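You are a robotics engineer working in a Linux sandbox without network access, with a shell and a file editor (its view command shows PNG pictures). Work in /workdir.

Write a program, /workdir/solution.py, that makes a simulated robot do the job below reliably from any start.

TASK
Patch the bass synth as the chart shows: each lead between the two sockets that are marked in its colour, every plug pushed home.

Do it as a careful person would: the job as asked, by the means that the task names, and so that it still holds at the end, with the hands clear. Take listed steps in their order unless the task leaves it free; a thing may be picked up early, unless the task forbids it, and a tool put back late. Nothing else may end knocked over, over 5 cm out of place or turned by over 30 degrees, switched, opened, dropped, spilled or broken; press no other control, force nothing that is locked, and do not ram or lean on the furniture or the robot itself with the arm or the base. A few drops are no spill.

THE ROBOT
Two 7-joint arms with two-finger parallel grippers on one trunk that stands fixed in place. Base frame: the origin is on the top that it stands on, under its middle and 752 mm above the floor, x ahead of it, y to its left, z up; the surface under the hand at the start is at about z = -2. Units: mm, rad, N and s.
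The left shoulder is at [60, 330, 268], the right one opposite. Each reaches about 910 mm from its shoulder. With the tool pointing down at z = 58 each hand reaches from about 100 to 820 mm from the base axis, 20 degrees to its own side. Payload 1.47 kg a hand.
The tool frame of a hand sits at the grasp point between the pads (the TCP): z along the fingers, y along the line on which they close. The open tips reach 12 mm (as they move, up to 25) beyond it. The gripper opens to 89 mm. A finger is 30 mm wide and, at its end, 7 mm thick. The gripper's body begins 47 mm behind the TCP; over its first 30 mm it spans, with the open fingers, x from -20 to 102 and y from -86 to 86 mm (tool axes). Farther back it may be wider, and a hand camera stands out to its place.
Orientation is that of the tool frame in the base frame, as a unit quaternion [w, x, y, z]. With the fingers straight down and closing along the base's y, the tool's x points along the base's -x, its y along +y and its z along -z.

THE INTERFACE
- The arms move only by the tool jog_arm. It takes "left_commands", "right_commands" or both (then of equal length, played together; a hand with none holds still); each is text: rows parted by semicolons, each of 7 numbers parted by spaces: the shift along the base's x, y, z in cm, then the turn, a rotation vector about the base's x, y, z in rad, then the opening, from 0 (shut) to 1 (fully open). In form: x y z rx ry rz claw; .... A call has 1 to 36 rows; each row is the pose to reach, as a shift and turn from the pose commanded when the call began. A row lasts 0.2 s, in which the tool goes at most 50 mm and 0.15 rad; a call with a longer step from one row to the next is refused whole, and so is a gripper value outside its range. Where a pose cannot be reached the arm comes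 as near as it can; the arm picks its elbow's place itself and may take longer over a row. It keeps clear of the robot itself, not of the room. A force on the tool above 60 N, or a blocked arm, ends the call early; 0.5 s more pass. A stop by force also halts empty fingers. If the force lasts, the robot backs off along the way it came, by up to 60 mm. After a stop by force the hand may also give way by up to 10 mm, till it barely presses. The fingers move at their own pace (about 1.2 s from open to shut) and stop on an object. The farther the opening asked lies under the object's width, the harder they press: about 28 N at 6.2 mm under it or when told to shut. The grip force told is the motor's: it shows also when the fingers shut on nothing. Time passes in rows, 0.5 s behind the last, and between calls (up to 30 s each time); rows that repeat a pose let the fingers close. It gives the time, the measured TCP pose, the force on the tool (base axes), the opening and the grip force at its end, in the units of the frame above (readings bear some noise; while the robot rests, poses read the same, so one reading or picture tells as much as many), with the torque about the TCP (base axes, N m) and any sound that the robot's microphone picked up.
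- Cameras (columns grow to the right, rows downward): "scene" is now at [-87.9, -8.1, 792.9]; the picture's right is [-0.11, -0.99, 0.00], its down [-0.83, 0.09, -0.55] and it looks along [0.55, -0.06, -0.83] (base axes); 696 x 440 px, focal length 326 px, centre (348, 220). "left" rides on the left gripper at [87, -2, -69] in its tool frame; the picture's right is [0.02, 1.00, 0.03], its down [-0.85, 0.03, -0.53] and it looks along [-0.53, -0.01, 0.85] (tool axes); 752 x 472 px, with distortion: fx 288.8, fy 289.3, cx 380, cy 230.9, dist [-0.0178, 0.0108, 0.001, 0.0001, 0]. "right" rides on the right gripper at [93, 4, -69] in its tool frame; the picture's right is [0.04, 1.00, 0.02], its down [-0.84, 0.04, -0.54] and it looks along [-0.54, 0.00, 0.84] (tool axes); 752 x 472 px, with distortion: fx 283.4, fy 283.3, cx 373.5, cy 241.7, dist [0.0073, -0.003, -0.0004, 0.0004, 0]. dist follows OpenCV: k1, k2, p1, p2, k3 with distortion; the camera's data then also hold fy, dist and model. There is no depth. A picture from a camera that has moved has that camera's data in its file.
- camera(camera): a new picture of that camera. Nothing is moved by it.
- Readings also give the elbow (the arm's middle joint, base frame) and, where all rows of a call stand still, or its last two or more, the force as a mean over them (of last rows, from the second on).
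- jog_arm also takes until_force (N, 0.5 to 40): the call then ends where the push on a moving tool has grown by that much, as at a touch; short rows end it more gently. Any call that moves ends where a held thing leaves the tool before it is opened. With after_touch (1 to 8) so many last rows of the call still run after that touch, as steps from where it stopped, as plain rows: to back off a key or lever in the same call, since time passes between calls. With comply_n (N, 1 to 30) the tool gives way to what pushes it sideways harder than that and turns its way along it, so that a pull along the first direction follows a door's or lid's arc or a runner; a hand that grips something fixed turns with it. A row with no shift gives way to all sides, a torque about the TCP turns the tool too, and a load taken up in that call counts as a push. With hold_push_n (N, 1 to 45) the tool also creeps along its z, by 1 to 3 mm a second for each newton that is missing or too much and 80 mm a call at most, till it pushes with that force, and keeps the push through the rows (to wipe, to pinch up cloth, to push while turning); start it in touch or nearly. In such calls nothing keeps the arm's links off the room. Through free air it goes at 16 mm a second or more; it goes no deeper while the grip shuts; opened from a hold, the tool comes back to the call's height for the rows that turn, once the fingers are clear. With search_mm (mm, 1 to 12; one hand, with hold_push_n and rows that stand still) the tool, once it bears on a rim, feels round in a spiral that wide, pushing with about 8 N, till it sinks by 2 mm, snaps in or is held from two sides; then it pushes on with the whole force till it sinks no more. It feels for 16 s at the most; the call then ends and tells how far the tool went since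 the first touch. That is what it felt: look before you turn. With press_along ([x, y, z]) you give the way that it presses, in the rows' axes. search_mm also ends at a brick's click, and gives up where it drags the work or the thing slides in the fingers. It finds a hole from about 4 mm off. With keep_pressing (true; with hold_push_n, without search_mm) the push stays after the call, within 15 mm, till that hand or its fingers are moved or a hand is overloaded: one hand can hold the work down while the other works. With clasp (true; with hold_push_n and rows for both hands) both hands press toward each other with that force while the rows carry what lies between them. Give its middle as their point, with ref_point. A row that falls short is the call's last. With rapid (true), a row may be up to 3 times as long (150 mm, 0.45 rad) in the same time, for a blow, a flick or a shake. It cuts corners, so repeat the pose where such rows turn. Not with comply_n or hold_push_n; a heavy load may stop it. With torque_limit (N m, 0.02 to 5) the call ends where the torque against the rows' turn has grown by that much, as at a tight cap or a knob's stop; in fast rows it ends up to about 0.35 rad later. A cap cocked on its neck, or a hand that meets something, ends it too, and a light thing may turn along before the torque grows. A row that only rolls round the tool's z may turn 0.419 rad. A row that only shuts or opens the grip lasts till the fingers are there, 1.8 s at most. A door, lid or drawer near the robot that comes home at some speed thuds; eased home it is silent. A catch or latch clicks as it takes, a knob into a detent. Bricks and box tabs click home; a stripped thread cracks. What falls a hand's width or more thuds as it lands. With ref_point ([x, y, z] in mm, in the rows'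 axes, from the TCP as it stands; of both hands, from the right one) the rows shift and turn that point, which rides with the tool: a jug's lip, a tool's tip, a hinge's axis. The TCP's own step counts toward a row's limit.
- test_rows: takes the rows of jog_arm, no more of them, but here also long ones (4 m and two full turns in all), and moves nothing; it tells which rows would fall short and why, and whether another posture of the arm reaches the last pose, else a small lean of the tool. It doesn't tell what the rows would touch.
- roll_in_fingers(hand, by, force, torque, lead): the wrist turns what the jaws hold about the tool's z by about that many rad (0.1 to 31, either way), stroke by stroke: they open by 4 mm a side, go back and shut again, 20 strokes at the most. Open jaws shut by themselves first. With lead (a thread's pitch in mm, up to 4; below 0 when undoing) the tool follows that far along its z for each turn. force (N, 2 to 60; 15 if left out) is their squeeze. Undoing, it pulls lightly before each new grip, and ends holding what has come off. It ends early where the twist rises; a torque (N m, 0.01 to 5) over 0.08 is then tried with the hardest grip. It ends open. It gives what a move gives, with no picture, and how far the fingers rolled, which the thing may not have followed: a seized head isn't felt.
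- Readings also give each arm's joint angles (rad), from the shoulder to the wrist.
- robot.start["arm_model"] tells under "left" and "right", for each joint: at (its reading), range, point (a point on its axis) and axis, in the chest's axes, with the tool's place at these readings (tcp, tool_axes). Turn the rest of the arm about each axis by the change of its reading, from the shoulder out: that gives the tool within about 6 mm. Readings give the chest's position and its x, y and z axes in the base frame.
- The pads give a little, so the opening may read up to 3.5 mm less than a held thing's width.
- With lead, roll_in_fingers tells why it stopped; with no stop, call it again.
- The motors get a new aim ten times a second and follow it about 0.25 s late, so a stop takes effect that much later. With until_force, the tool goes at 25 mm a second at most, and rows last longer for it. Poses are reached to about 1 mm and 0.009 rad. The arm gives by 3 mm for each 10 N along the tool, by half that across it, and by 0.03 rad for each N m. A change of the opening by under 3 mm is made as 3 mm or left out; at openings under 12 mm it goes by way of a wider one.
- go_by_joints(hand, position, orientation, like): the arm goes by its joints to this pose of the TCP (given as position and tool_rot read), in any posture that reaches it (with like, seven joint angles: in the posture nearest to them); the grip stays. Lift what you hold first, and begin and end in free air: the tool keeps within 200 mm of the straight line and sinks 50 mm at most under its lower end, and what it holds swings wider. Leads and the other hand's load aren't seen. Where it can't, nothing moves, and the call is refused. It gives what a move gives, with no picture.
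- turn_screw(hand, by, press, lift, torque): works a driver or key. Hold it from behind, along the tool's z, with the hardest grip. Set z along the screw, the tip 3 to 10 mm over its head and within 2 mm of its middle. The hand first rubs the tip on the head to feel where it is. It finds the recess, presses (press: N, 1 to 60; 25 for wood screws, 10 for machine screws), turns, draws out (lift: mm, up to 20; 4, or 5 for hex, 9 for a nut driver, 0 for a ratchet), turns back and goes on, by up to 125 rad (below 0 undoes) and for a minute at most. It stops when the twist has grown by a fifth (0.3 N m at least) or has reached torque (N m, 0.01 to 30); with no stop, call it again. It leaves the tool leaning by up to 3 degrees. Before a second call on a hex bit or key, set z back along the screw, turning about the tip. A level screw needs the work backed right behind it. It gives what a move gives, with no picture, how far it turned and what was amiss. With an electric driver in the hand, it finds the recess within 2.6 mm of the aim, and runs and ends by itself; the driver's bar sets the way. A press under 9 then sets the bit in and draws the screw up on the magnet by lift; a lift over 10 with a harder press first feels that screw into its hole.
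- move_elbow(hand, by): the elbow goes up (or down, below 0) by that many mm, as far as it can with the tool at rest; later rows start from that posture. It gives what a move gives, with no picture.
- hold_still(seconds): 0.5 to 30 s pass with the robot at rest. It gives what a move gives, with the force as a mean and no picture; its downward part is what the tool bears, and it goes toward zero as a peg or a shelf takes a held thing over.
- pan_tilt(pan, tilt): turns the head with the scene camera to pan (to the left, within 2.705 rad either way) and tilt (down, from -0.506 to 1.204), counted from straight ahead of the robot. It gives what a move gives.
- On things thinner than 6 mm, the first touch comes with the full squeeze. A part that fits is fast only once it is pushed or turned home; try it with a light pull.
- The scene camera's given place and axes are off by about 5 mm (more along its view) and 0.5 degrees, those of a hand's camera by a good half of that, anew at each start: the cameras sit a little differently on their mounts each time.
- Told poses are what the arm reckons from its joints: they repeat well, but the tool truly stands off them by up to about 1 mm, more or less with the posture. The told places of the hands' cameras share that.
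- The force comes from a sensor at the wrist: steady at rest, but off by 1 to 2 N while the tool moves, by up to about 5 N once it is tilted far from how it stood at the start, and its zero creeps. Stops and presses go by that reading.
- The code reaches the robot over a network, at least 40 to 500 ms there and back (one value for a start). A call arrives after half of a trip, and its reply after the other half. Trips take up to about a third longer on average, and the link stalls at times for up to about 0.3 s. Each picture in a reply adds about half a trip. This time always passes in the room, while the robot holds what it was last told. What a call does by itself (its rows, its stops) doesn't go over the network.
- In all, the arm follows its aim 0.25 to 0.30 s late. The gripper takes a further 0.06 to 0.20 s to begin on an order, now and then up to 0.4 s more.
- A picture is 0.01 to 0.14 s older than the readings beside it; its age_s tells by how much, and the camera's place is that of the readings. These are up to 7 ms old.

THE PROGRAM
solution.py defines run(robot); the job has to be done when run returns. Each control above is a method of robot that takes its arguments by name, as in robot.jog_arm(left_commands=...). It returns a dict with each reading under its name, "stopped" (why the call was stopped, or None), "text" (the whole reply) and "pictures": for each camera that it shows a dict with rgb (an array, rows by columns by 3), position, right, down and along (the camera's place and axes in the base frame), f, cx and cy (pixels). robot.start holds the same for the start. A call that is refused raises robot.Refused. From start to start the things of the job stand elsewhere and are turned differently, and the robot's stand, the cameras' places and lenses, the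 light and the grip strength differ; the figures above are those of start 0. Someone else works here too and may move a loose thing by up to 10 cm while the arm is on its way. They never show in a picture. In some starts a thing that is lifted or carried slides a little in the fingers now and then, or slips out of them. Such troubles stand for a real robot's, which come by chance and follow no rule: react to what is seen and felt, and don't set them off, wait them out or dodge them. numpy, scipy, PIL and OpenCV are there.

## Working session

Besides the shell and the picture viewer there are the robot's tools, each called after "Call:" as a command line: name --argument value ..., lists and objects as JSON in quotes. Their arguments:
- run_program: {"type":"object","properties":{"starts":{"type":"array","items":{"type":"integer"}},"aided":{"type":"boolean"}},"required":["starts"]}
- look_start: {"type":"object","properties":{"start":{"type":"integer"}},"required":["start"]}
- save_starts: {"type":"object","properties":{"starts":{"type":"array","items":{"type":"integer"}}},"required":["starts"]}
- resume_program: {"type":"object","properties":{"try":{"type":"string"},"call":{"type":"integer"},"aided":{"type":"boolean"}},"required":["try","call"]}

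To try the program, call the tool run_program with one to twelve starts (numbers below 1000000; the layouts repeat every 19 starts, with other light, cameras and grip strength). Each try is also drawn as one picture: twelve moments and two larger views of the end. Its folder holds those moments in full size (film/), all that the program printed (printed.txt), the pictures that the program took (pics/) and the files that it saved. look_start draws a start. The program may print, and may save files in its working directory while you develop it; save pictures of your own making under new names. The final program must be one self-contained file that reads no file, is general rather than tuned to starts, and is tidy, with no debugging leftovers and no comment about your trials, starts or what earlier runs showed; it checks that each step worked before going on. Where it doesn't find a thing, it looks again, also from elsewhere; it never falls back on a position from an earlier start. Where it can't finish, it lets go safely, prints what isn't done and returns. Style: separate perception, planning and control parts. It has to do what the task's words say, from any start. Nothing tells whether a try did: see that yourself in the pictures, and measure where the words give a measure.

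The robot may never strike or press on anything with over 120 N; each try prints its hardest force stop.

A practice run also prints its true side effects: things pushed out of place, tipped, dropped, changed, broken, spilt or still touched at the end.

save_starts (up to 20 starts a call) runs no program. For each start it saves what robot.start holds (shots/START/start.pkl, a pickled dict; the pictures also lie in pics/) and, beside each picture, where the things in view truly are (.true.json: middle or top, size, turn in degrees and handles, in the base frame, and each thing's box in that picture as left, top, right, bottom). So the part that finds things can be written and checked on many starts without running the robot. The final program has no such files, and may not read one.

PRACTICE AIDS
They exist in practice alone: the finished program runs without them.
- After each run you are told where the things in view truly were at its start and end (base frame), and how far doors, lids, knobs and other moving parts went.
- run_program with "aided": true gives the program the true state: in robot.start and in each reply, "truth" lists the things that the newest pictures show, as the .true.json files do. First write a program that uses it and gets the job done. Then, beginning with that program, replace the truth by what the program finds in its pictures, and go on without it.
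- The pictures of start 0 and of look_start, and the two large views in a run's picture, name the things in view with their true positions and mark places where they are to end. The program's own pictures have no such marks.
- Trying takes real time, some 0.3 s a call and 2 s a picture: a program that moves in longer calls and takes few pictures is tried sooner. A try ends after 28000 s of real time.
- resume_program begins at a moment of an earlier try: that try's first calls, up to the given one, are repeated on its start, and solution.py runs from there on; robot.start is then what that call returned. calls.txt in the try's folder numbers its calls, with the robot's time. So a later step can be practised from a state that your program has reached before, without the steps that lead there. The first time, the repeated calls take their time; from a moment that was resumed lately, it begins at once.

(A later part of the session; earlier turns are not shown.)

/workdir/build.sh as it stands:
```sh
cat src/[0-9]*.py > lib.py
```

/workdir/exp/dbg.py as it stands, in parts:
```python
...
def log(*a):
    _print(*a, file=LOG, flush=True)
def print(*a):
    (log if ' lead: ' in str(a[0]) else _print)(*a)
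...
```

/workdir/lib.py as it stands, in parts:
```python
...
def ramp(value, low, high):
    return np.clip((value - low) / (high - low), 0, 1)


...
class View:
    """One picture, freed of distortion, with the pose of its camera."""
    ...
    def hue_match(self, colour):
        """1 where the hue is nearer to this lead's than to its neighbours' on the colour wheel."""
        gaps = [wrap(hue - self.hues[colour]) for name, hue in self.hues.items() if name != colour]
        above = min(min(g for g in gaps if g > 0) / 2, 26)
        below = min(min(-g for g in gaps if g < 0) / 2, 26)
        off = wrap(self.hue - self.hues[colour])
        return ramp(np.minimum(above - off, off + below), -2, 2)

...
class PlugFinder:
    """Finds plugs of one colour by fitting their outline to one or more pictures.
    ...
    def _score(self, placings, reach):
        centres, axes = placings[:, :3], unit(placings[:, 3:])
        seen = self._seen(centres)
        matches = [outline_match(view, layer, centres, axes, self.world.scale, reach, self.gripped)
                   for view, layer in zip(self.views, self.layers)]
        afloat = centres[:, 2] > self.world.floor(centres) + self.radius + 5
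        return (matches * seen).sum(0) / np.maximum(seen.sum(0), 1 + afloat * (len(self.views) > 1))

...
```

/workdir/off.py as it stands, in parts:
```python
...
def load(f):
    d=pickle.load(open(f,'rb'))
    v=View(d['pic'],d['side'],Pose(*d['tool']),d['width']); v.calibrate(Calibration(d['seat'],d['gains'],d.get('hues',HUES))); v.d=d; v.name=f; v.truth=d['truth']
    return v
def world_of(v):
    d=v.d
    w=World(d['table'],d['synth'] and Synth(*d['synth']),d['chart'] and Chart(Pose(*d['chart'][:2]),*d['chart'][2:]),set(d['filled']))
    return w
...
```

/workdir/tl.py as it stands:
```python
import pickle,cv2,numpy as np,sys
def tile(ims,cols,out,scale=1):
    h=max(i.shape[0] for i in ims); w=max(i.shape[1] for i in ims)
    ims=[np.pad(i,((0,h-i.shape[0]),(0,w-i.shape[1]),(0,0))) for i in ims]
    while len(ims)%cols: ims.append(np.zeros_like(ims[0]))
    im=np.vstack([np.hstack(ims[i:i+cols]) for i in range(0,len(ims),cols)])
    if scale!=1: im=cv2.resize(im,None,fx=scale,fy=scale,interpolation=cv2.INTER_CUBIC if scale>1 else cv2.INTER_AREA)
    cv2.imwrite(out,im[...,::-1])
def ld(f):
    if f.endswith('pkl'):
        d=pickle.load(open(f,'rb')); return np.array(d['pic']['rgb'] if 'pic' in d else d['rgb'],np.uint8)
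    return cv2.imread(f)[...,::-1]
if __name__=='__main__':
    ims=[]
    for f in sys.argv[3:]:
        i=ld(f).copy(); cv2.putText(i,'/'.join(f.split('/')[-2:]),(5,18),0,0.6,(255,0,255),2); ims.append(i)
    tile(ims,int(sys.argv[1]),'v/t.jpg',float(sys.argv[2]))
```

```bash
cd /workdir && cat > t39.py <<'E'
import os; os.environ['OMP_NUM_THREADS']=os.environ['OPENBLAS_NUM_THREADS']='1'
from off import *
import re
old=View.cover
def mk(win,lo,hi):
    def cover(self, colour):
        tint = (self.chroma * self.hue_match(colour) * ramp(self.saturation, 0.15, 0.35)).astype(np.float32)
        window = np.ones((5, 5), np.uint8)
        vivid = ramp(cv2.dilate(self.saturation * (tint > 25), window), 0.42, 0.55)
        top=np.maximum(cv2.dilate(tint, window), lo*cv2.dilate(tint, np.ones((win,win),np.uint8)))
        return vivid * ramp(tint / np.maximum(top, 40), 0.15, 0.75)
    return cover
V=[old,mk(15,.6,0),mk(15,.8,0)]
rows={}
for d in sorted(glob.glob('runs/023_*')):
    L=open(d+'/log.txt').read().split('\n'); pics=[]; seen=set()
    for i,l in enumerate(L):
        if l.startswith('====='): c=l.split()[1]
        if ' pic v' in l: pics.append(l.split()[1])
        kind=l.split()[1] if l.startswith('   > ') else ''
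        if (kind=='hanging' and 'catch' in L[i+1] or kind in('lying','again')) and (c,kind) not in seen:
            seen.add((c,kind))
            m=re.search(r'Plug\(\[([^\]]*)\] (\[[^\]]*\])',l)
            if not m: continue
            x=np.r_[np.array(m[1].split(),float),eval(m[2])][None]
            vs=[load(f'{d}/{p}.pkl') for p in pics[-1 if kind=='again' else -2:]]; w=world_of(vs[-1]); q=[]
            for f in V:
                View.cover=f; q.append(PlugFinder(vs,c,w)._score(x,1.9)[0])
            rows.setdefault((kind,c),[]).append(q)
np.set_printoptions(precision=2)
for k in sorted(rows): a=np.array(rows[k]); print(k,'mean',a.mean(0),'min',a.min(0))
E
python3 t39.py
```

```text
('again', 'blue') mean [0.98 0.99 0.99] min [0.97 0.97 0.97]
('again', 'green') mean [0.99 0.99 0.99] min [0.96 0.97 0.98]
('again', 'orange') mean [0.99 0.99 0.99] min [0.97 0.97 0.97]
('again', 'purple') mean [0.99 0.99 0.99] min [0.97 0.97 0.97]
('again', 'red') mean [0.99 0.99 0.99] min [0.99 0.99 0.99]
('again', 'yellow') mean [0.99 0.99 0.99] min [0.98 0.98 0.99]
('hanging', 'blue') mean [0.94 0.94 0.94] min [0.91 0.92 0.93]
('hanging', 'green') mean [0.92 0.92 0.92] min [0.85 0.85 0.85]
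('hanging', 'orange') mean [0.93 0.93 0.93] min [0.89 0.9  0.91]
('hanging', 'purple') mean [0.95 0.95 0.95] min [0.93 0.93 0.93]
('hanging', 'red') mean [0.93 0.93 0.93] min [0.89 0.89 0.9 ]
('hanging', 'yellow') mean [0.88 0.89 0.9 ] min [0.77 0.8  0.84]
('lying', 'blue') mean [0.94 0.94 0.94] min [0.92 0.92 0.92]
('lying', 'green') mean [0.94 0.94 0.94] min [0.93 0.93 0.93]
('lying', 'orange') mean [0.93 0.93 0.94] min [0.9 0.9 0.9]
('lying', 'purple') mean [0.95 0.95 0.95] min [0.93 0.93 0.93]
('lying', 'red') mean [0.94 0.94 0.94] min [0.92 0.92 0.92]
('lying', 'yellow') mean [0.93 0.93 0.93] min [0.91 0.91 0.92]
```

```bash
cd /workdir && cat dg.py dg3.py; NOBUILD=1 python3 dg.py 16 1 2>&1 | tail -25 | cut -c1-220;  NOBUILD=1 python3 dg.py 30 1 2>&1 | tail -25 | cut -c1-220
```

```text
# diagnose no-way in sim: dg.py n
import sys,sim,lib,traceback
from lib import *
np.set_printoptions(precision=1)
_b=Planner.best_way; N=[0]
def bw(s,start,courses,tether):
    r=_b(s,start,courses,tether)
    if r[0] is None and N[0]<int(sys.argv[2]):
        N[0]+=1
        print('NOWAY',sim.S.tag,sim.S.who(4),'sign',s.sign,'start',start,len(courses),'other',s.other_arm.pose.p,s.other_arm.q,'synth',s.world.synth.origin,round(s.world.synth.yaw),s.world.hanging)
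        for c in sorted(courses,key=lambda c:c.cost)[:3]:
            q=np.linspace(start,c.first,12); p,R,_,_=s.kinematics.forward(q); hand=HAND_OUTLINE@R.transpose(0,2,1)+p[:,None]
            print('  ',round(c.cost,1),c.first,c.poses[0].p,'\n     arm',s.arm_clearance(q)[0].round(),'\n     w',s.world.distance(hand).min(1).round(),'\n     o',s.other_arm.distance(hand).min(1).round())
    return r
Planner.best_way=bw
sim.trial(int(sys.argv[1]))
import sys,sim,lib
from lib import *
_g=PlugPlanner.grasps
def g(s,plugs,views,tried):
    r=_g(s,plugs,views,tried)
    if not r:
        w=s.world
        for p in plugs:
            print(p.centre,p.axis,w.synth.outside(p.centre),w.chart.distance(p.centre))
            for lean in (60,30,0,-30,-55,150,180,210,235):
                o=[]
                for roll in (0,8,-8,18,-18,28,-28):
                    G=Grasp(p,seat(lean,6.3),roll); o.append('%4.0f/%3.0f'%(w.room(G.pose.shifted(3*Z)),w.room(G.pose.shifted(45*G.away))))
                print(lean,*o)
        sys.exit()
    return r
PlugPlanner.grasps=g
sim.trial(int(sys.argv[1]))
NOWAY r travel<hand_over<next_step<patch sign 1 start [-0.5 -0.6  0.   2.3  0.   1.5 -1.6] 0 other [516.   42.3 670.1] [ 0.6  0.3 -0.1  0.6  0.4  1.5 -0.4] synth [ 532.  -149.1   49.8] -5 [480.  -20.  294.8]
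16 OK 327c 1135s cpu16 125MB [red:the left arm found no way@hand_over]x1
NOWAY p travel<bring_over<insert<next_step sign 1 start [ 0.7  0.2  0.1  1.   0.3  0.9 -0.4] 0 other [490.2 -93.9 298.6] [ 0.3 -0.3  0.3  2.3 -0.5  0.8 -2.1] synth [ 483.  -185.6   50.6] -4 None
30 OK 347c 1185s cpu21 135MB r:setdown=-1@set_down [purple:the left arm found no way@bring_over]x2
```

```bash
cd /workdir && ls && wc -l src/* && cat build.sh mk.sh && cat src/00_head.py src/10_view.py
```

```text
__pycache__
build.sh
chk.py
dg.py
dg2.py
dg3.py
dg4.py
dg5.py
e.py
ed.py
exp
lg.py
lib.py
lib_023.py
log.txt
mk.sh
mkworlds.py
mont.py
off.py
pics
runs
seg.sh
shots
sim.py
sim2.py
simall.sh
solution.py
src
src_old1
src_old2
src_old3
src_old4
src_old5
src_old6
start0
t1.py
t10.py
t11.py
t12.py
t13.py
t14.py
t15.py
t16.py
t17.py
t18.py
t19.py
t2.py
t20.py
t21.py
t22.py
t23.py
t24.py
t25.py
t26.py
t27.py
t28.py
t29.py
t3.py
t30.py
t31.py
t32.py
t33.py
t34.py
t35.py
t36.py
t37.py
t38.py
t39.py
t4.py
t5.py
t6.py
t7.py
t8.py
t9.py
tl.py
tq.py
tz.py
v
   191 src/00_head.py
   134 src/10_view.py
   196 src/11_panel.py
   101 src/12_chart.py
   171 src/13_plugs.py
   281 src/20_kin.py
   233 src/21_plan.py
   183 src/30_arm.py
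    81 src/40_survey.py
   329 src/50_hand.py
   176 src/60_job.py
  2076 total
cat src/[0-9]*.py > lib.py
sh build.sh; cat lib.py $1 exp/dbg.py > solution.py; python3 -m py_compile solution.py
"""Patch the bass synth as its chart shows.

The hands first survey the panel and read the chart.  For each lead, one hand
then picks up a plug and lifts it until the other plug hangs free.  The second
hand takes that one out of the air, feels it into its socket and pushes it home;
the first hand does the same with its own.  A last look checks all the plugs.

Units are mm, N and degrees, except for joint angles (rad).
"""
import itertools
from collections import Counter
from contextlib import suppress
from dataclasses import dataclass, field, replace

import cv2
import numpy as np
from scipy import ndimage
from scipy.linalg import block_diag
from scipy.optimize import least_squares, linear_sum_assignment
from scipy.spatial import cKDTree
from scipy.spatial.distance import cdist
from scipy.spatial.transform import Rotation

SIDES = {"left": 1, "right": -1}
HUES = {"red": 2, "orange": 24, "yellow": 46, "green": 141, "blue": 215, "purple": 270}

# Proportions of the synth and its leads at scale 1; the scale is measured.
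# Panel coordinates start amid the sockets: v toward the front, u along the rows.
SOCKETS = list(itertools.product(range(2), range(7)))
SOCKET_VU = np.array([[58.0 * (row - 0.5), 40.0 * (col - 3)] for row, col in SOCKETS])
KNOB_VU = np.array([[-107.0, 55.0 * k] for k in range(-2, 3)])
RING_RADIUS, KNOB_RADIUS, KNOB_HEIGHT = 9.0, 13.0, 22.0
CASE_BACK, CASE_FRONT, CASE_HALF, CASE_HEIGHT = -152.0, 70.0, 162.0, 62.0
CHEEK_WIDTH, CHEEK_RISE = 12.0, 4.0
PIN, BARREL, SLEEVE, BARREL_RADIUS = 30.0, 28.0, 12.0, 7.0
CORD, DETENT = 375.0, 12.0

FULL_OPENING = 89.0
FINGER_HALF = 15.0


class Setback(Exception):
    """A step did not work; the job goes on from what is seen next."""


# ------------------------------------------------------------------ geometry

X, Y, Z = np.eye(3)


def norm(v):
    return np.linalg.norm(v, axis=-1)


def unit(v):
    v = np.asarray(v, float)
    return v / np.maximum(norm(v), 1e-9)[..., None]


def turn(axis, degrees):
    return Rotation.from_rotvec(unit(axis) * np.radians(degrees)).as_matrix()


def rotvec(matrix):
    return Rotation.from_matrix(matrix).as_rotvec()


def heading(degrees):
    angle = np.radians(degrees)
    return np.stack([np.cos(angle), np.sin(angle), 0 * angle], -1)


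def azimuth(v):
    return np.degrees(np.arctan2(v[..., 1], v[..., 0]))


def wrap(degrees):
    return (degrees + 180) % 360 - 180


def ramp(value, low, high):
    return np.clip((value - low) / (high - low), 0, 1)


def attitude(facing, tilt):
    """Tool axes with the camera's side toward `facing` and the fingers swung that way by `tilt`."""
    return turn(Z, facing - 180) @ turn(Y, tilt) @ np.diag([-1.0, 1.0, -1.0])


@dataclass
class Pose:
    p: np.ndarray
    R: np.ndarray

    def shifted(self, by):
        return Pose(self.p + by, self.R)

    def swivelled(self, degrees):
        return Pose(self.p, turn(Z, degrees) @ self.R)

    def to_base(self, points):
        return points @ self.R.T + self.p

    def to_local(self, points):
        return (points - self.p) @ self.R

    def toward(self, other, share):
        step = Rotation.from_rotvec(rotvec(other.R @ self.R.T) * share).as_matrix()
        return Pose(self.p + (other.p - self.p) * share, step @ self.R)


@dataclass
class Plug:
    """The middle of a plug's barrel and the direction of its pin."""
    centre: np.ndarray
    axis: np.ndarray
    quality: float = 0.0

    def to_base(self, pose):
        return Plug(pose.to_base(self.centre), pose.R @ self.axis, self.quality)

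    def to_local(self, pose):
        return Plug(pose.to_local(self.centre), self.axis @ pose.R, self.quality)


@dataclass
class Synth:
    origin: np.ndarray
    yaw: float
    scale: float

    @property
    def frame(self):
        return Pose(self.origin, turn(Z, self.yaw))

    def point(self, vu, height=0.0):
        vu = np.asarray(vu, float)
        local = np.concatenate([vu, np.full(vu.shape[:-1] + (1,), height)], -1)
        return self.frame.to_base(local * self.scale)

    def socket(self, name):
        return self.point(SOCKET_VU[SOCKETS.index(name)])

    def upright(self, name, gap):
        """A plug over the named socket, with that gap under its barrel."""
        return Plug(self.socket(name) + (gap + self.scale * BARREL / 2) * Z, -Z)

    def outside(self, points):
        """Level distance from the case's outline, negative within it."""
        local = self.frame.to_local(points)
        dv = abs(local[..., 0] - self.scale * (CASE_FRONT + CASE_BACK) / 2)
        dv = dv - self.scale * (CASE_FRONT - CASE_BACK) / 2
        return corner_distance(dv, abs(local[..., 1]) - self.scale * CASE_HALF)

    def hides(self, points, eye):
        """Whether the case stands between the points and the eye."""
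        top = self.origin[2] + CHEEK_RISE * self.scale
        share = np.clip((top - points[..., 2:]) / (eye[2] - points[..., 2:]), 0, 1)
        crossed = [self.outside(points + part * share * (eye - points)) < 0 for part in (0.5, 1)]
        return (points[..., 2] < self.origin[2]) & (crossed[0] | crossed[1])


def corner_distance(a, b):
    """Signed distance from the region where two distances, square to each other, are negative."""
    return np.hypot(np.maximum(a, 0), np.maximum(b, 0)) + np.minimum(np.maximum(a, b), 0)


def fingertip(opening):
    """How far the fingers reach beyond the TCP."""
    return 24.5 - 12.5 * (max(opening - 20, 0) / 69) ** 2


def hand_parts(opening):
    """The hand as convex blocks, each between two rectangles (x0, x1, y0, y1, z) of the tool frame."""
    half, tip = opening / 2, fingertip(opening)
    blocks = []
    for s in (1, -1):
        blocks += [
            [(-15, 15, s * half, s * (half + 7), tip), (-15, 15, s * half, s * (half + 7), tip - 40)],
            [(-9, 9, s * half, s * (half + 13), tip - 8), (-15, 15, s * half, s * (half + 14), tip - 40)],
            [(-15, 15, s * (half + 3), s * (half + 19), tip - 40), (-15, 15, s * 12, s * (half + 19), -47)],
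            [(-7, 7, s * (half + 8), s * (half + 19), tip - 44), (-7, 7, s * 30, s * (66 + half / 2.2), -45)],
            [(-7, 7, s * 30, s * (66 + half / 2.2), -45), (-7, 7, s * 30, s * (52 + half / 1.3), -72)]]
    blocks += [
        [(-29, 29, -54, 54, -47), (-40, 40, -52, 52, -160)],
        [(-39, 39, -39, 55, -160), (-39, 39, -39, 55, -200)],
        [(-60, -30, -16, 16, -83), (-60, -30, -16, 16, -123)],
        [(92, 104, -17, 17, -64), (74, 117, -17, 17, -84)],
        [(74, 117, -17, 17, -84), (30, 45, -6, 6, -130)]]
    return [np.array([[[[x, y, z] for x in (x0, x1)] for y in (y0, y1)] for x0, x1, y0, y1, z in block], float)
            for block in blocks]


# ---------------------------------------------------------------- perception

class View:
    """One picture, freed of distortion, with the pose of its camera."""

    def __init__(self, picture, side=None, tool=None, opening=FULL_OPENING):
        self.focal = np.array([picture["f"], picture.get("fy", picture["f"])], float)
        self.middle = np.array([picture["cx"], picture["cy"]], float)
        self.rgb = np.ascontiguousarray(picture["rgb"], np.uint8)
        if "dist" in picture:
            lens = np.array([[self.focal[0], 0, self.middle[0]], [0, self.focal[1], self.middle[1]], [0, 0, 1]])
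            maps = cv2.initUndistortRectifyMap(lens, np.array(picture["dist"], float), None, lens,
                                               self.rgb.shape[1::-1], cv2.CV_32FC1)
            self.rgb = cv2.remap(self.rgb, *maps, cv2.INTER_CUBIC, borderMode=cv2.BORDER_REPLICATE)
        axes = np.array([picture["right"], picture["down"], picture["along"]], float).T
        self.told = Pose(np.array(picture["position"], float), Rotation.from_matrix(axes).as_matrix())
        self.side, self.tool = side, tool
        self.calibrate(Calibration())
        self.open = self._past_hand(opening)

    def calibrate(self, calibration):
        self.camera = calibration.correct(self.told)
        self.gains, self.hues = calibration.gains.astype(np.float32), calibration.hues
        self.hue, self.saturation, value = cv2.split(cv2.cvtColor(self.rgb * self.gains, cv2.COLOR_RGB2HSV))
        self.chroma = self.saturation * value
        self.white = value - self.chroma

    def _past_hand(self, opening):
        """1 where the camera's own hand is not in the way."""
        mask = np.ones(self.rgb.shape[:2], np.float32)
        if self.tool is not None:
            for block in hand_parts(opening)[:11]:
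                corners = self.tool.to_base(block.reshape(-1, 3))
                corners = corners[self.depth(corners) > 5]
                if len(corners) > 2:
                    cv2.fillConvexPoly(mask, cv2.convexHull(self.pixel(corners).round().astype(np.int32)), 0)
        return cv2.erode(mask, np.ones((11, 11), np.uint8), borderValue=0)

    def overlook(self, points):
        """Leave out the part of the picture that a convex thing with these points fills."""
        pixels = self.pixel(points[self.depth(points) > 20])
        if len(pixels) > 2:
            cv2.fillConvexPoly(self.open, cv2.convexHull(pixels.round().astype(np.int32)), 0)

    def depth(self, points):
        return (points - self.camera.p) @ self.camera.R[:, 2]

    def pixel(self, points, camera=None):
        local = (camera or self.camera).to_local(points)
        return local[..., :2] / np.maximum(local[..., 2:], 1e-3) * self.focal + self.middle

    def ray(self, pixels):
        flat = (np.asarray(pixels, float) - self.middle) / self.focal
        return unit(np.concatenate([flat, np.ones(flat.shape[:-1] + (1,))], -1) @ self.camera.R.T)

    def at_height(self, pixels, z):
        ray = self.ray(pixels)
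        return self.camera.p + ray * ((z - self.camera.p[2]) / np.minimum(ray[..., 2], -1e-3))[..., None]

    def sample(self, layer, points):
        """Values of a picture-sized layer where the points show, 0 beyond the picture."""
        return read_pixels(layer, self.pixel(points))

    def hue_match(self, colour):
        """1 where the hue is nearer to this lead's than to its neighbours' on the colour wheel."""
        gaps = [wrap(hue - self.hues[colour]) for name, hue in self.hues.items() if name != colour]
        above = min(min(g for g in gaps if g > 0) / 2, 26)
        below = min(min(-g for g in gaps if g < 0) / 2, 26)
        off = wrap(self.hue - self.hues[colour])
        return ramp(np.minimum(above - off, off + below), -2, 2)

    def cover(self, colour):
        """How much of each pixel something of a lead's colour fills."""
        tint = (self.chroma * self.hue_match(colour) * ramp(self.saturation, 0.15, 0.35)).astype(np.float32)
        window = np.ones((5, 5), np.uint8)
        vivid = ramp(cv2.dilate(self.saturation * (tint > 25), window), 0.42, 0.55)
        return vivid * ramp(tint / np.maximum(cv2.dilate(tint, window), 40), 0.15, 0.75)

    def any_lead(self):
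        return np.max([self.cover(colour) for colour in HUES], 0)


@dataclass
class Calibration:
    """A camera's true seat against the told one (in its own axes), and how it shows colours."""
    seat: np.ndarray = field(default_factory=lambda: np.zeros(6))
    gains: np.ndarray = field(default_factory=lambda: np.ones(3))
    hues: dict = field(default_factory=HUES.copy)

    def correct(self, told):
        twist = Rotation.from_rotvec(np.radians(self.seat[3:])).as_matrix()
        return Pose(told.to_base(self.seat[:3]), told.R @ twist)


def read_pixels(layer, pixels):
    return ndimage.map_coordinates(layer, [pixels[..., 1], pixels[..., 0]], order=1, output=np.float32)


def level_grid(centre, half, step):
    """A square of level points around the centre, indexed by x and then y."""
    ticks = np.arange(-half, half + step / 2, step)
    return centre + ticks[:, None, None] * X + ticks[None, :, None] * Y


def peaks(layer, least, spacing):
    """Indices of the local maxima, the strongest first."""
    found = np.argwhere((layer >= ndimage.maximum_filter(layer, 5)) & (layer > least))
    kept = np.zeros((0, 2), int)
    for index in found[np.argsort(-layer[tuple(found.T)])][:2000]:
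        if not len(kept) or norm(kept - index).min() > spacing:
            kept = np.vstack([kept, index])
    return kept


def triangulate(views, pixels):
    """The point nearest to the rays through one pixel of each view."""
    across = [np.eye(3) - np.outer(ray, ray) for ray in (v.ray(px) for v, px in zip(views, pixels))]
    return np.linalg.solve(sum(across), sum(m @ v.camera.p for m, v in zip(across, views)))


def climb(score, start, steps, rounds=7):
    """The parameters near `start` with the highest score, and that score; `score` takes many at once."""
    moves = np.array(list(itertools.product(*[(0, -1, 1) if step else (0,) for step in steps]))) * steps
    best, top = np.array(start, float), None
    for _ in range(3 * rounds):
        scores = score(best + moves)
        best, top = best + moves[scores.argmax()], scores.max()
        if scores.argmax() == 0:
            moves, rounds = moves * 0.6, rounds - 1
            if not rounds:
                break
    return best, top
```

```bash
cd /workdir && cat src/50_hand.py
```

```text
class Handling:
    """The single steps with the plugs of one lead.  Each checks its own result and raises Setback if it failed.

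    `tried` are grasps that failed; `misses` counts the tries of each arm with the plug it holds, and the pushes
    at each socket; `snapped` are the sockets whose plugs were heard to snap in.
    """

    LOOSE_GRIP = 8.0
    SHOULDER = 23.0
    TAPS = 20

    def __init__(self, world, panel, colour):
        self.world, self.panel, self.colour = world, panel, colour
        self.barrel = 2 * BARREL_RADIUS * world.scale
        self.tried, self.misses, self.snapped = [], Counter(), set()

    def finder(self, *views, gripped=False):
        return PlugFinder(views, self.colour, self.world, gripped)

    def follow_synth(self, *views):
        """Find the synth anew in the pictures; true if it shows."""
        synth, match = self.panel.locate(views, self.world.synth)
        if match > 0.6:
            self.world.synth = synth
        return match > 0.6

    def check_synth(self, arm, view):
        """Make sure that the synth still stands where the hand is heading; if it doesn't show, step back and look."""
        before = self.world.synth.point(SOCKET_VU)
        if self.follow_synth(view):
            if norm(self.world.synth.point(SOCKET_VU) - before).max() < 15:
                return
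        else:
            for _ in range(2):
                pose = arm.pose
                arm.ease(Pose(pose.p + 25 * (behind(pose) + Z), turn(pose.R[:, 1], 18) @ pose.R), escorted=True)
                if self.follow_synth(arm.look()):
                    break
        raise Setback("the synth has moved")

    def close_on(self, arm, held):
        """Shut the fingers and note how the plug sits in them."""
        self.pinch(arm)
        arm.held = Plug(held.centre * [1, 0, 1], unit(held.axis * [1, 0, 1]))
        self.misses[arm] = 0

    def pinch(self, arm):
        arm.grip(0)
        if abs(arm.width - self.barrel) > 2.2:
            self.let_go(arm)
            raise Setback("the fingers did not close on the plug alone")

    def let_go(self, arm):
        arm.held = None
        arm.grip(max(arm.width, self.barrel) + self.LOOSE_GRIP)

    def check_seat(self, arm, view):
        """See whether the plug has slid along its axis in the fingers."""
        plug = arm.held.to_base(arm.pose)
        seen = self.finder(view, gripped=True).shifted(plug, [plug.axis, arm.pose.R[:, 1]], [12, 3])
        if seen.quality > 0.7:
            arm.held = seen.to_local(arm.pose)

    def pick_up(self, arm, courses):
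        arm.grip(56)
        course = arm.travel(courses)
        grasp = course.detail
        self.tried.append(grasp.pose)
        if not arm.ease(course.poses[1]):
            raise Setback("something is in the way above the plug")
        view = arm.look()
        plug = self.finder(view).again(grasp.plug)
        if plug.quality < 0.62 or norm(plug.centre - grasp.plug.centre) > 10:
            raise Setback("the plug is not where it was seen")
        grasp = replace(grasp, plug=plug)
        arm.grip(finger_room([view], plug)[0])
        if arm.move(grasp.pose.shifted(15 * grasp.away), step=8):
            if not arm.move(grasp.pose.shifted(-5 * grasp.away), step=1.2, until_force=3):
                arm.move(arm.pose.shifted(0.8 * grasp.away))
        self.close_on(arm, plug.to_local(arm.pose))
        self.tried.pop()
        arm.ease(arm.pose.shifted(15 * grasp.away), course.poses[0])

    def set_down(self, arm):
        """Lay the lead on the table so that the plug in hand can be taken up anew."""
        arm.other.park()
        above, down = arm.travel(arm.planner.set_downs(arm.held, arm.pose)).poses
        if not arm.ease(down) and arm.pose.p[2] > down.p[2] + 40:
            arm.ease(above)
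            raise Setback("the lead could not be laid down")
        self.let_go(arm)
        self.world.loose[self.colour] = down.p[None]
        arm.ease(arm.pose.shifted(60 * Z))

    def dangle(self, arm, spot):
        """Lift the lead by the plug in hand until its other plug hangs at the spot."""
        course = arm.travel(arm.planner.dangles(arm.held, arm.pose, spot, self.misses[arm] - 1))
        self.world.loose.pop(self.colour, None)
        if not arm.ease(course.poses[1]):
            raise Setback("the lead could not be carried over the synth")

    def hand_over(self, holder, socket):
        """The holder lets the lead's free plug hang, and the other hand takes it out of the air."""
        catcher = holder.other
        spot = catching_spot(self.world.synth, socket, catcher.sign, self.misses[holder])
        self.misses[holder] += 1
        catcher.park()
        self.dangle(holder, spot)
        self.world.hanging = spot
        try:
            catcher.grip(FULL_OPENING)
            poses = catcher.travel(catcher.planner.catches(spot, socket)).poses
            for held in CATCH_SEATS:
                if self.catch(catcher, self.watch(catcher, poses[:2], spot), held, azimuth(behind(poses[2]))):
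                    self.check_seat(holder, holder.look())
                    return
                catcher.move(catcher.pose.shifted(50 * behind(catcher.pose)), poses[0], opening=FULL_OPENING)
            raise Setback("the hanging plug could not be caught")
        finally:
            if not catcher.held:
                catcher.park()
            self.world.hanging = None

    def watch(self, arm, viewpoints, spot):
        """The hanging plug, once it is seen to be at rest."""
        view, last = arm.look(), Plug(spot, -Z)
        for k in range(1, 14):
            arm.move(viewpoints[k % 2])
            earlier, view = view, arm.look()
            plug = self.finder(earlier, view).hanging(spot)
            if min(plug.quality, last.quality) > 0.7 and norm(plug.centre - last.centre) < 2 + k / 4:
                return plug
            last = plug
        raise Setback("no plug hangs under the hand")

    def catch(self, arm, plug, held, facing):
        """Close the fingers on a hanging plug; true if it then sits well in them."""
        arm.move(hand_on(plug, held, facing).shifted(45 * heading(facing)), opening=50)
        for _ in range(3):
            arm.move(hand_on(plug, held, facing), step=8, rest=3)
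            plug = self.finder(arm.look()).ranged(plug)
            if plug.quality < 0.7:
                return False
            if norm(plug.to_local(arm.pose).centre - held.centre) < 5:
                break
        with suppress(Setback):
            self.close_on(arm, plug.to_local(arm.pose))
            plug = self.finder(arm.look(), gripped=True).ranged(arm.held.to_base(arm.pose))
            if plug.quality > 0.7:
                arm.held = plug.to_local(arm.pose)
            if norm(arm.held.centre - held.centre) < 9 and depth_of(arm.held) > 3:
                return True
        self.let_go(arm)
        return False

    def hand_back(self, catcher):
        """With a plug in each hand: let the lower one hang from the other hand again."""
        holder, height = catcher.other, self.world.synth.origin[2] + 270 - catcher.pose.p[2]
        catcher.ease(catcher.pose.shifted(max(height, 0) * Z), escorted=True)
        above = catcher.pose.p + 0.92 * CORD * self.world.scale * Z - 70 * behind(catcher.pose)
        holder.ease(Pose(above, holder.pose.R))
        self.let_go(catcher)
        catcher.ease(catcher.pose.shifted(90 * behind(catcher.pose) + 40 * Z), opening=FULL_OPENING)

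    def insert(self, arm, socket):
        """Feel the plug in hand into the socket, as far as it goes lightly, and let it stand there."""
        world = self.world
        self.misses[arm] += 1
        facing = self.bring_over(arm, socket)
        view = arm.look()
        self.check_seat(arm, view)
        self.check_synth(arm, view)
        standing = hand_on(world.synth.upright(socket, DETENT), arm.held, facing)
        touching = standing.shifted((PIN * world.scale - DETENT) * Z)
        if not arm.ease(way_to(standing)[1], touching.shifted(8 * Z), escorted=True):
            raise Setback("something is in the way above the socket")
        self.feel_for_hole(arm, touching)
        if not self.sink(arm, world.synth.socket(socket), standing.p[2] + 1):
            arm.press(touching.p[2] + 5, 12, 6)
            raise Setback("the plug jams")
        world.filled.add(socket)
        self.misses[arm.other] = self.misses[socket] = 0
        self.snapped.discard(socket)
        if arm.snapped:
            self.snapped.add(socket)
        arm.jog(arm.pose)
        self.let_go(arm)
        return facing

    def bring_over(self, arm, socket):
        """Carry the plug in hand to above its socket; gives the way that the hand faces there."""
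        other, tether = arm.other, self.world.tether(socket)
        if not other.held:
            other.park()
        courses = arm.planner.insertions(arm.held, socket)
        if other.held and courses:
            tether = arm.pose.p, CORD
            best = min(courses, key=lambda course: Planner.effort(course, [arm.q, course.first], tether))
            path = np.array([pose.p for pose in [arm.pose] + best.poses])
            other.travel(other.planner.escorts(other.held, other.pose, path, best.detail, self.misses[arm] - 1), tether)
        elif arm.held.to_base(arm.pose).axis[2] > -0.8:
            with suppress(Setback):
                arm.travel(arm.planner.crossings(arm.held, arm.pose, socket), tether)
        return arm.travel(courses, tether, escorted=True).detail

    def feel_for_hole(self, arm, touching):
        """Tap the pin on the panel until it sinks."""
        axes, misses, surface = np.array([behind(touching), touching.R[:, 1], -Z]), np.zeros((0, 3)), 1.0
        for _ in range(self.TAPS):
            arm.move(touching.shifted(np.r_[likely_hole(misses), surface - 4] @ axes), step=4, rest=2)
            arm.tare()
            if arm.press(touching.p[2] - surface - 4, 3.5, 2):
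                return
            misses = np.vstack([misses, axes @ (arm.pose.p - touching.p)])
            surface = min(np.median(misses[:, 2]), 1)
            arm.jog(arm.pose.shifted(max(misses[-1, 2] - surface + 3, 3) * Z), step=4)
        raise Setback("the plug did not find its hole")

    @staticmethod
    def sink(arm, mouth, height):
        """Press a pin that has found its hole down to about that height; where it jams, swing it as it is urged."""
        for _ in range(6):
            if arm.press(height, 15, 4) or arm.pose.p[2] < height + 3:
                break
            across, urge = arm.pose.R[:, 1], arm.moment + np.cross(arm.pose.p - mouth, arm.force) / 1000
            swing = turn(across, 2.5 * np.sign(urge @ across))
            arm.jog(Pose(arm.aim.p + (swing - np.eye(3)) @ (arm.pose.p - mouth), swing @ arm.aim.R))
        return arm.snapped or arm.pose.p[2] < height + 7

    def abandon(self, arm, socket):
        """Bring a plug that won't go in down to the panel and leave it there."""
        down = arm.travel(arm.planner.insertions(CATCH_SEAT, socket), self.world.tether(socket)).poses
        arm.ease(down[1], down[2].shifted(25 * Z + 15 * behind(down[2])))
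        self.let_go(arm)
        self.back_out(arm)

    def gap_under(self, view, socket, quality=0.55):
        """How far the plug in the socket stands above home; infinite if it doesn't show that well."""
        plug = self.finder(view).shifted(self.world.synth.upright(socket, 9), [Z, view.camera.R[:, 0]], [13, 3])
        return plug.centre[2] - self.world.synth.upright(socket, 0).centre[2] if plug.quality > quality else np.inf

    def reach_round(self, arm, socket):
        """Bring the open fingers round a standing plug from its side, under its arching cord."""
        arm.rise()
        arm.grip(FULL_OPENING)
        facing = arm.travel(arm.planner.reaches(socket)).detail
        self.check_synth(arm, arm.look())
        arm.grip(self.barrel + self.LOOSE_GRIP + 2)
        held = arm.planner.push_seat(arm.q, socket, facing)
        around = hand_on(self.world.synth.upright(socket, DETENT), held, facing)
        if not (arm.ease(around.shifted(20 * behind(around))) and arm.move(around, step=3, until_force=6)):
            raise Setback("something is in the way of the plug")
        return facing

    def take_hold(self, arm, socket, facing):
        """With the open fingers round a standing plug: grip it squarely; gives the gap under it."""
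        synth, held = self.world.synth, arm.planner.push_seat(arm.q, socket, facing)
        arm.move(hand_on(synth.upright(socket, DETENT), held, facing), step=4)
        seen = self.gap_under(arm.look(), socket)
        gap = seen if np.isfinite(seen) else DETENT * (socket not in self.snapped)
        if abs(gap - DETENT) > 2.5:
            arm.move(hand_on(synth.upright(socket, gap), held, facing), step=4)
        arm.tare()
        arm.grip(0)
        if np.isinf(seen) and arm.width < 6:
            self.world.vacate(socket)
        self.pinch(arm)
        return gap

    def push_home(self, arm, socket, facing):
        """With the open fingers round a standing plug: push it straight down until it snaps in.

        If it doesn't, the barrel may have slid in the fingers; they then push on its shoulder.
        """
        self.misses[socket] += 1
        for on_shoulder in (False, True):
            gap = self.take_hold(arm, socket, facing)
            if on_shoulder:
                self.let_go(arm)
                arm.move(arm.pose.shifted(self.SHOULDER * Z), step=5)
                arm.grip(0)
            try:
                arm.press(arm.pose.p[2] - gap - 3 - 5 * on_shoulder, 50 if on_shoulder else 32, 3.5)
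                if arm.snapped:
                    self.snapped.add(socket)
                    arm.press(arm.pose.p[2] - 3, 19, 3.5)
            finally:
                arm.jog(arm.pose, step=8, rest=1)
                self.let_go(arm)
            if socket in self.snapped or on_shoulder and self.gap_under(arm.look(), socket, 0.93) < 1.3:
                self.world.home.add(socket)
                self.misses[socket] = 0
                return
        raise Setback("the plug is not home yet")

    def pull_out(self, arm, socket):
        """Take a plug out of its socket again, while the other hand holds the synth down."""
        helper = arm.other
        helper.park()
        gap = self.take_hold(arm, socket, self.reach_round(arm, socket))
        held = self.world.synth.upright(socket, gap).to_local(arm.pose)
        try:
            helper.grip(0)
            down = helper.travel(helper.planner.hold_downs(socket)).poses[1]
            if not helper.ease(down.shifted(10 * Z)):
                raise Setback("something is in the way above the panel")
            helper.tare()
            helper.press(down.p[2] - 20, 30, 3)
            free = arm.press(arm.pose.p[2] + DETENT + 10 - gap, 45, 3.5)
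        except Setback:
            free = False
        helper.jog(helper.pose.shifted(10 * Z), step=6)
        if free:
            self.close_on(arm, held)
            self.world.vacate(socket)
        else:
            arm.jog(arm.pose, step=8)
            self.let_go(arm)
        helper.rise(-helper.pose.R[:, 2])
        helper.park()
        if not (free and arm.ease(arm.pose.shifted(160 * Z))):
            raise Setback("the plug could not be pulled out")

    def back_out(self, arm):
        """Draw the open fingers off a plug and up out of the cords."""
        arm.ease(arm.pose.shifted(20 * behind(arm.pose) + 8 * Z))
        arm.rise(-arm.pose.R[:, 2])
```

```bash
cd /workdir && cat src/60_job.py
```

```text
class Lead:
    """Gets one lead into its sockets, choosing each step by where its two plugs are."""

    SETBACKS = 12
    # Where a lead is looked for, in panel coordinates.
    PLACES = [(v, side * u) for v, u in ((-70, 290), (-170, 420), (-50, 60), (20, 400), (-260, 280))
              for side in (1, -1)]

    def __init__(self, arms, world, panel, colour):
        self.arms, self.world, self.colour = arms, world, colour
        self.sockets, self.last_seen = world.chart.patch[colour], world.synth.origin
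        self.steps = Handling(world, panel, colour)

    @property
    def done(self):
        return self.world.home.issuperset(self.sockets)

    def patch(self):
        setbacks = 0
        for _ in range(5 * self.SETBACKS):
            if self.done or setbacks == self.SETBACKS:
                break
            try:
                self.next_step()
            except Setback as setback:
                print(f"{self.colour} lead: {setback}")
                setbacks += 1
                self.withdraw()
        self.empty_hands()

    def holders(self):
        """The arms that hold a plug, the lower one first."""
        return sorted((arm for arm in self.arms if arm.held), key=lambda arm: arm.pose.p[2])

    def empty_sockets(self):
        return [socket for socket in self.sockets if socket not in self.world.filled]

    def next_step(self):
        world, steps, holders, empty = self.world, self.steps, self.holders(), self.empty_sockets()
        filled = sorted(world.filled.intersection(self.sockets), key=lambda socket: socket in world.home)
        tries = 3 if len(holders) == 1 else 2
        if not empty and steps.misses[filled[0]] < 2:
            arm = self.arm_for(filled[0])
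            arm.other.park()
            steps.push_home(arm, filled[0], steps.reach_round(arm, filled[0]))
            steps.back_out(arm)
        elif holders and (steps.misses[holders[0]] >= tries or not all(can_insert(arm.held) for arm in holders)):
            self.free_hand(holders[0])
        elif holders and len(holders) == len(empty):
            socket = self.first_of(empty, holders[0])
            steps.push_home(holders[0], socket, steps.insert(holders[0], socket))
            steps.back_out(holders[0])
        elif holders:
            steps.hand_over(holders[0], self.first_of(empty, holders[0].other))
        elif filled:
            steps.pull_out(self.arm_for(filled[0]), filled[0])
        else:
            steps.pick_up(*self.find_loose_plug())

    @staticmethod
    def first_of(sockets, catcher):
        """The socket for the caught plug: the cord is twisted least if that is to the front and to the far side."""
        return max(sockets, key=lambda socket: socket[0] - 1.2 * catcher.sign * socket[1])

    def arm_for(self, socket):
        """The arm on whose side of the panel the socket is."""
        return max(self.arms, key=lambda arm: arm.sign * (socket[1] - 3 + self.world.synth.origin[1] / 1000))

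    def free_hand(self, arm):
        """Give up the hold on a plug without dropping the lead."""
        if arm.other.held:
            self.steps.hand_back(arm)
        elif len(self.empty_sockets()) == 1:
            self.steps.abandon(arm, *self.empty_sockets())
        else:
            self.steps.set_down(arm)

    def empty_hands(self):
        for arm in self.holders():
            with suppress(Setback):
                self.free_hand(arm)
            if arm.held:
                arm.held = None
                arm.ease(arm.pose.shifted((self.world.floor(arm.pose.p) + 30 - arm.pose.p[2]) * Z))
                self.steps.let_go(arm)

    def find_loose_plug(self):
        """Look over one place after another until a plug shows that can be taken; gives the arm and its courses."""
        if len(self.world.loose.get(self.colour, [])):
            self.last_seen = np.median(self.world.loose[self.colour], 0)
        places = self.world.synth.point(self.PLACES, -CASE_HEIGHT)
        for place in sorted(places, key=lambda place: norm(place - self.last_seen)):
            arm = max(self.arms, key=lambda arm: arm.sign * place[1])
            arm.other.park()
            arm.rise()
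            arm.grip(FULL_OPENING)
            views = []
            for shift in np.outer([1, -1], [30, 45 * arm.sign, 0]):
                with suppress(Setback):
                    facings = arm.sign * np.array([0, -25, 25, 60, -60])
                    arm.travel(arm.planner.viewpoints(place + shift, [340, 380, 440], facings, [20, 10]))
                    views.append(arm.look())
            if views:
                self.steps.follow_synth(*views)
                plugs = self.steps.finder(*views).lying()[:2]
                plugs = [plug for plug in plugs if plug.quality > max(0.6, plugs[0].quality - 0.2)]
                if courses := arm.planner.grasps(plugs, views, self.steps.tried):
                    self.last_seen = place
                    return arm, courses
        raise Setback("no plug shows that a hand can take")

    def withdraw(self):
        """After a setback, bring the hands up out of the things."""
        for arm in sorted(self.arms, key=lambda arm: arm.pose.p[2]):
            with suppress(Setback):
                arm.rise()


def patching_order(patch):
    """The colours so that plugs stand in the way of few sockets still to be filled; front sockets come first."""
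    order = []

    def rank(colour):
        waiting = {socket for other in patch if other != colour and other not in order for socket in patch[other]}
        hindered = sum((1, col) in waiting for row, col in patch[colour] if row == 0)
        return hindered, -sum(row for row, _ in patch[colour]), min(patch[colour])

    while len(order) < len(patch):
        order.append(min((colour for colour in patch if colour not in order), key=rank))
    return order


def inspect(arms, world, leads):
    """Look at the patch from several sides; a plug that is seen to have left its place no longer counts as home."""
    views = []
    for arm, facing in itertools.product(arms, (-170, 110, 60)):
        with suppress(Setback):
            arm.other.park()
            arm.rise()
            arm.grip(FULL_OPENING)
            facings = arm.sign * (facing + np.array([0, -15, 15]))
            arm.travel(arm.planner.viewpoints(world.synth.origin + 20 * Z, [300, 330, 360], facings, [-20, -10]))
            views.append(arm.look())
    if len(views) > 2 and leads[0].steps.follow_synth(*views):
        for lead in leads:
            for socket in lead.sockets:
                bare = sum(shows_bare(view, world.synth, socket) for view in views)
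                if bare and bare > sum(lead.steps.gap_under(view, socket) < 8 for view in views):
                    world.home.discard(socket)


def patch_synth(robot, arms, world):
    """Do the job; gives the colours of the leads that are not done."""
    panel = Survey(robot, arms, world).run()
    leads = [Lead(arms, world, panel, colour) for colour in patching_order(world.chart.patch)]
    for _ in range(3):
        if not all(lead.done for lead in leads):
            for lead in leads:
                lead.patch()
            inspect(arms, world, leads)
    return [lead.colour for lead in leads if not lead.done]


def run(robot):
    world = World(table=0.0)
    arms = both_arms(robot, world)
    try:
        missing = patch_synth(robot, arms, world)
        print(f"Not patched: {', '.join(missing)}." if missing else "All leads are patched.")
    except Setback as setback:
        print(f"Nothing is patched: {setback}.")
    for arm in arms:
        with suppress(Setback):
            arm.park()
```

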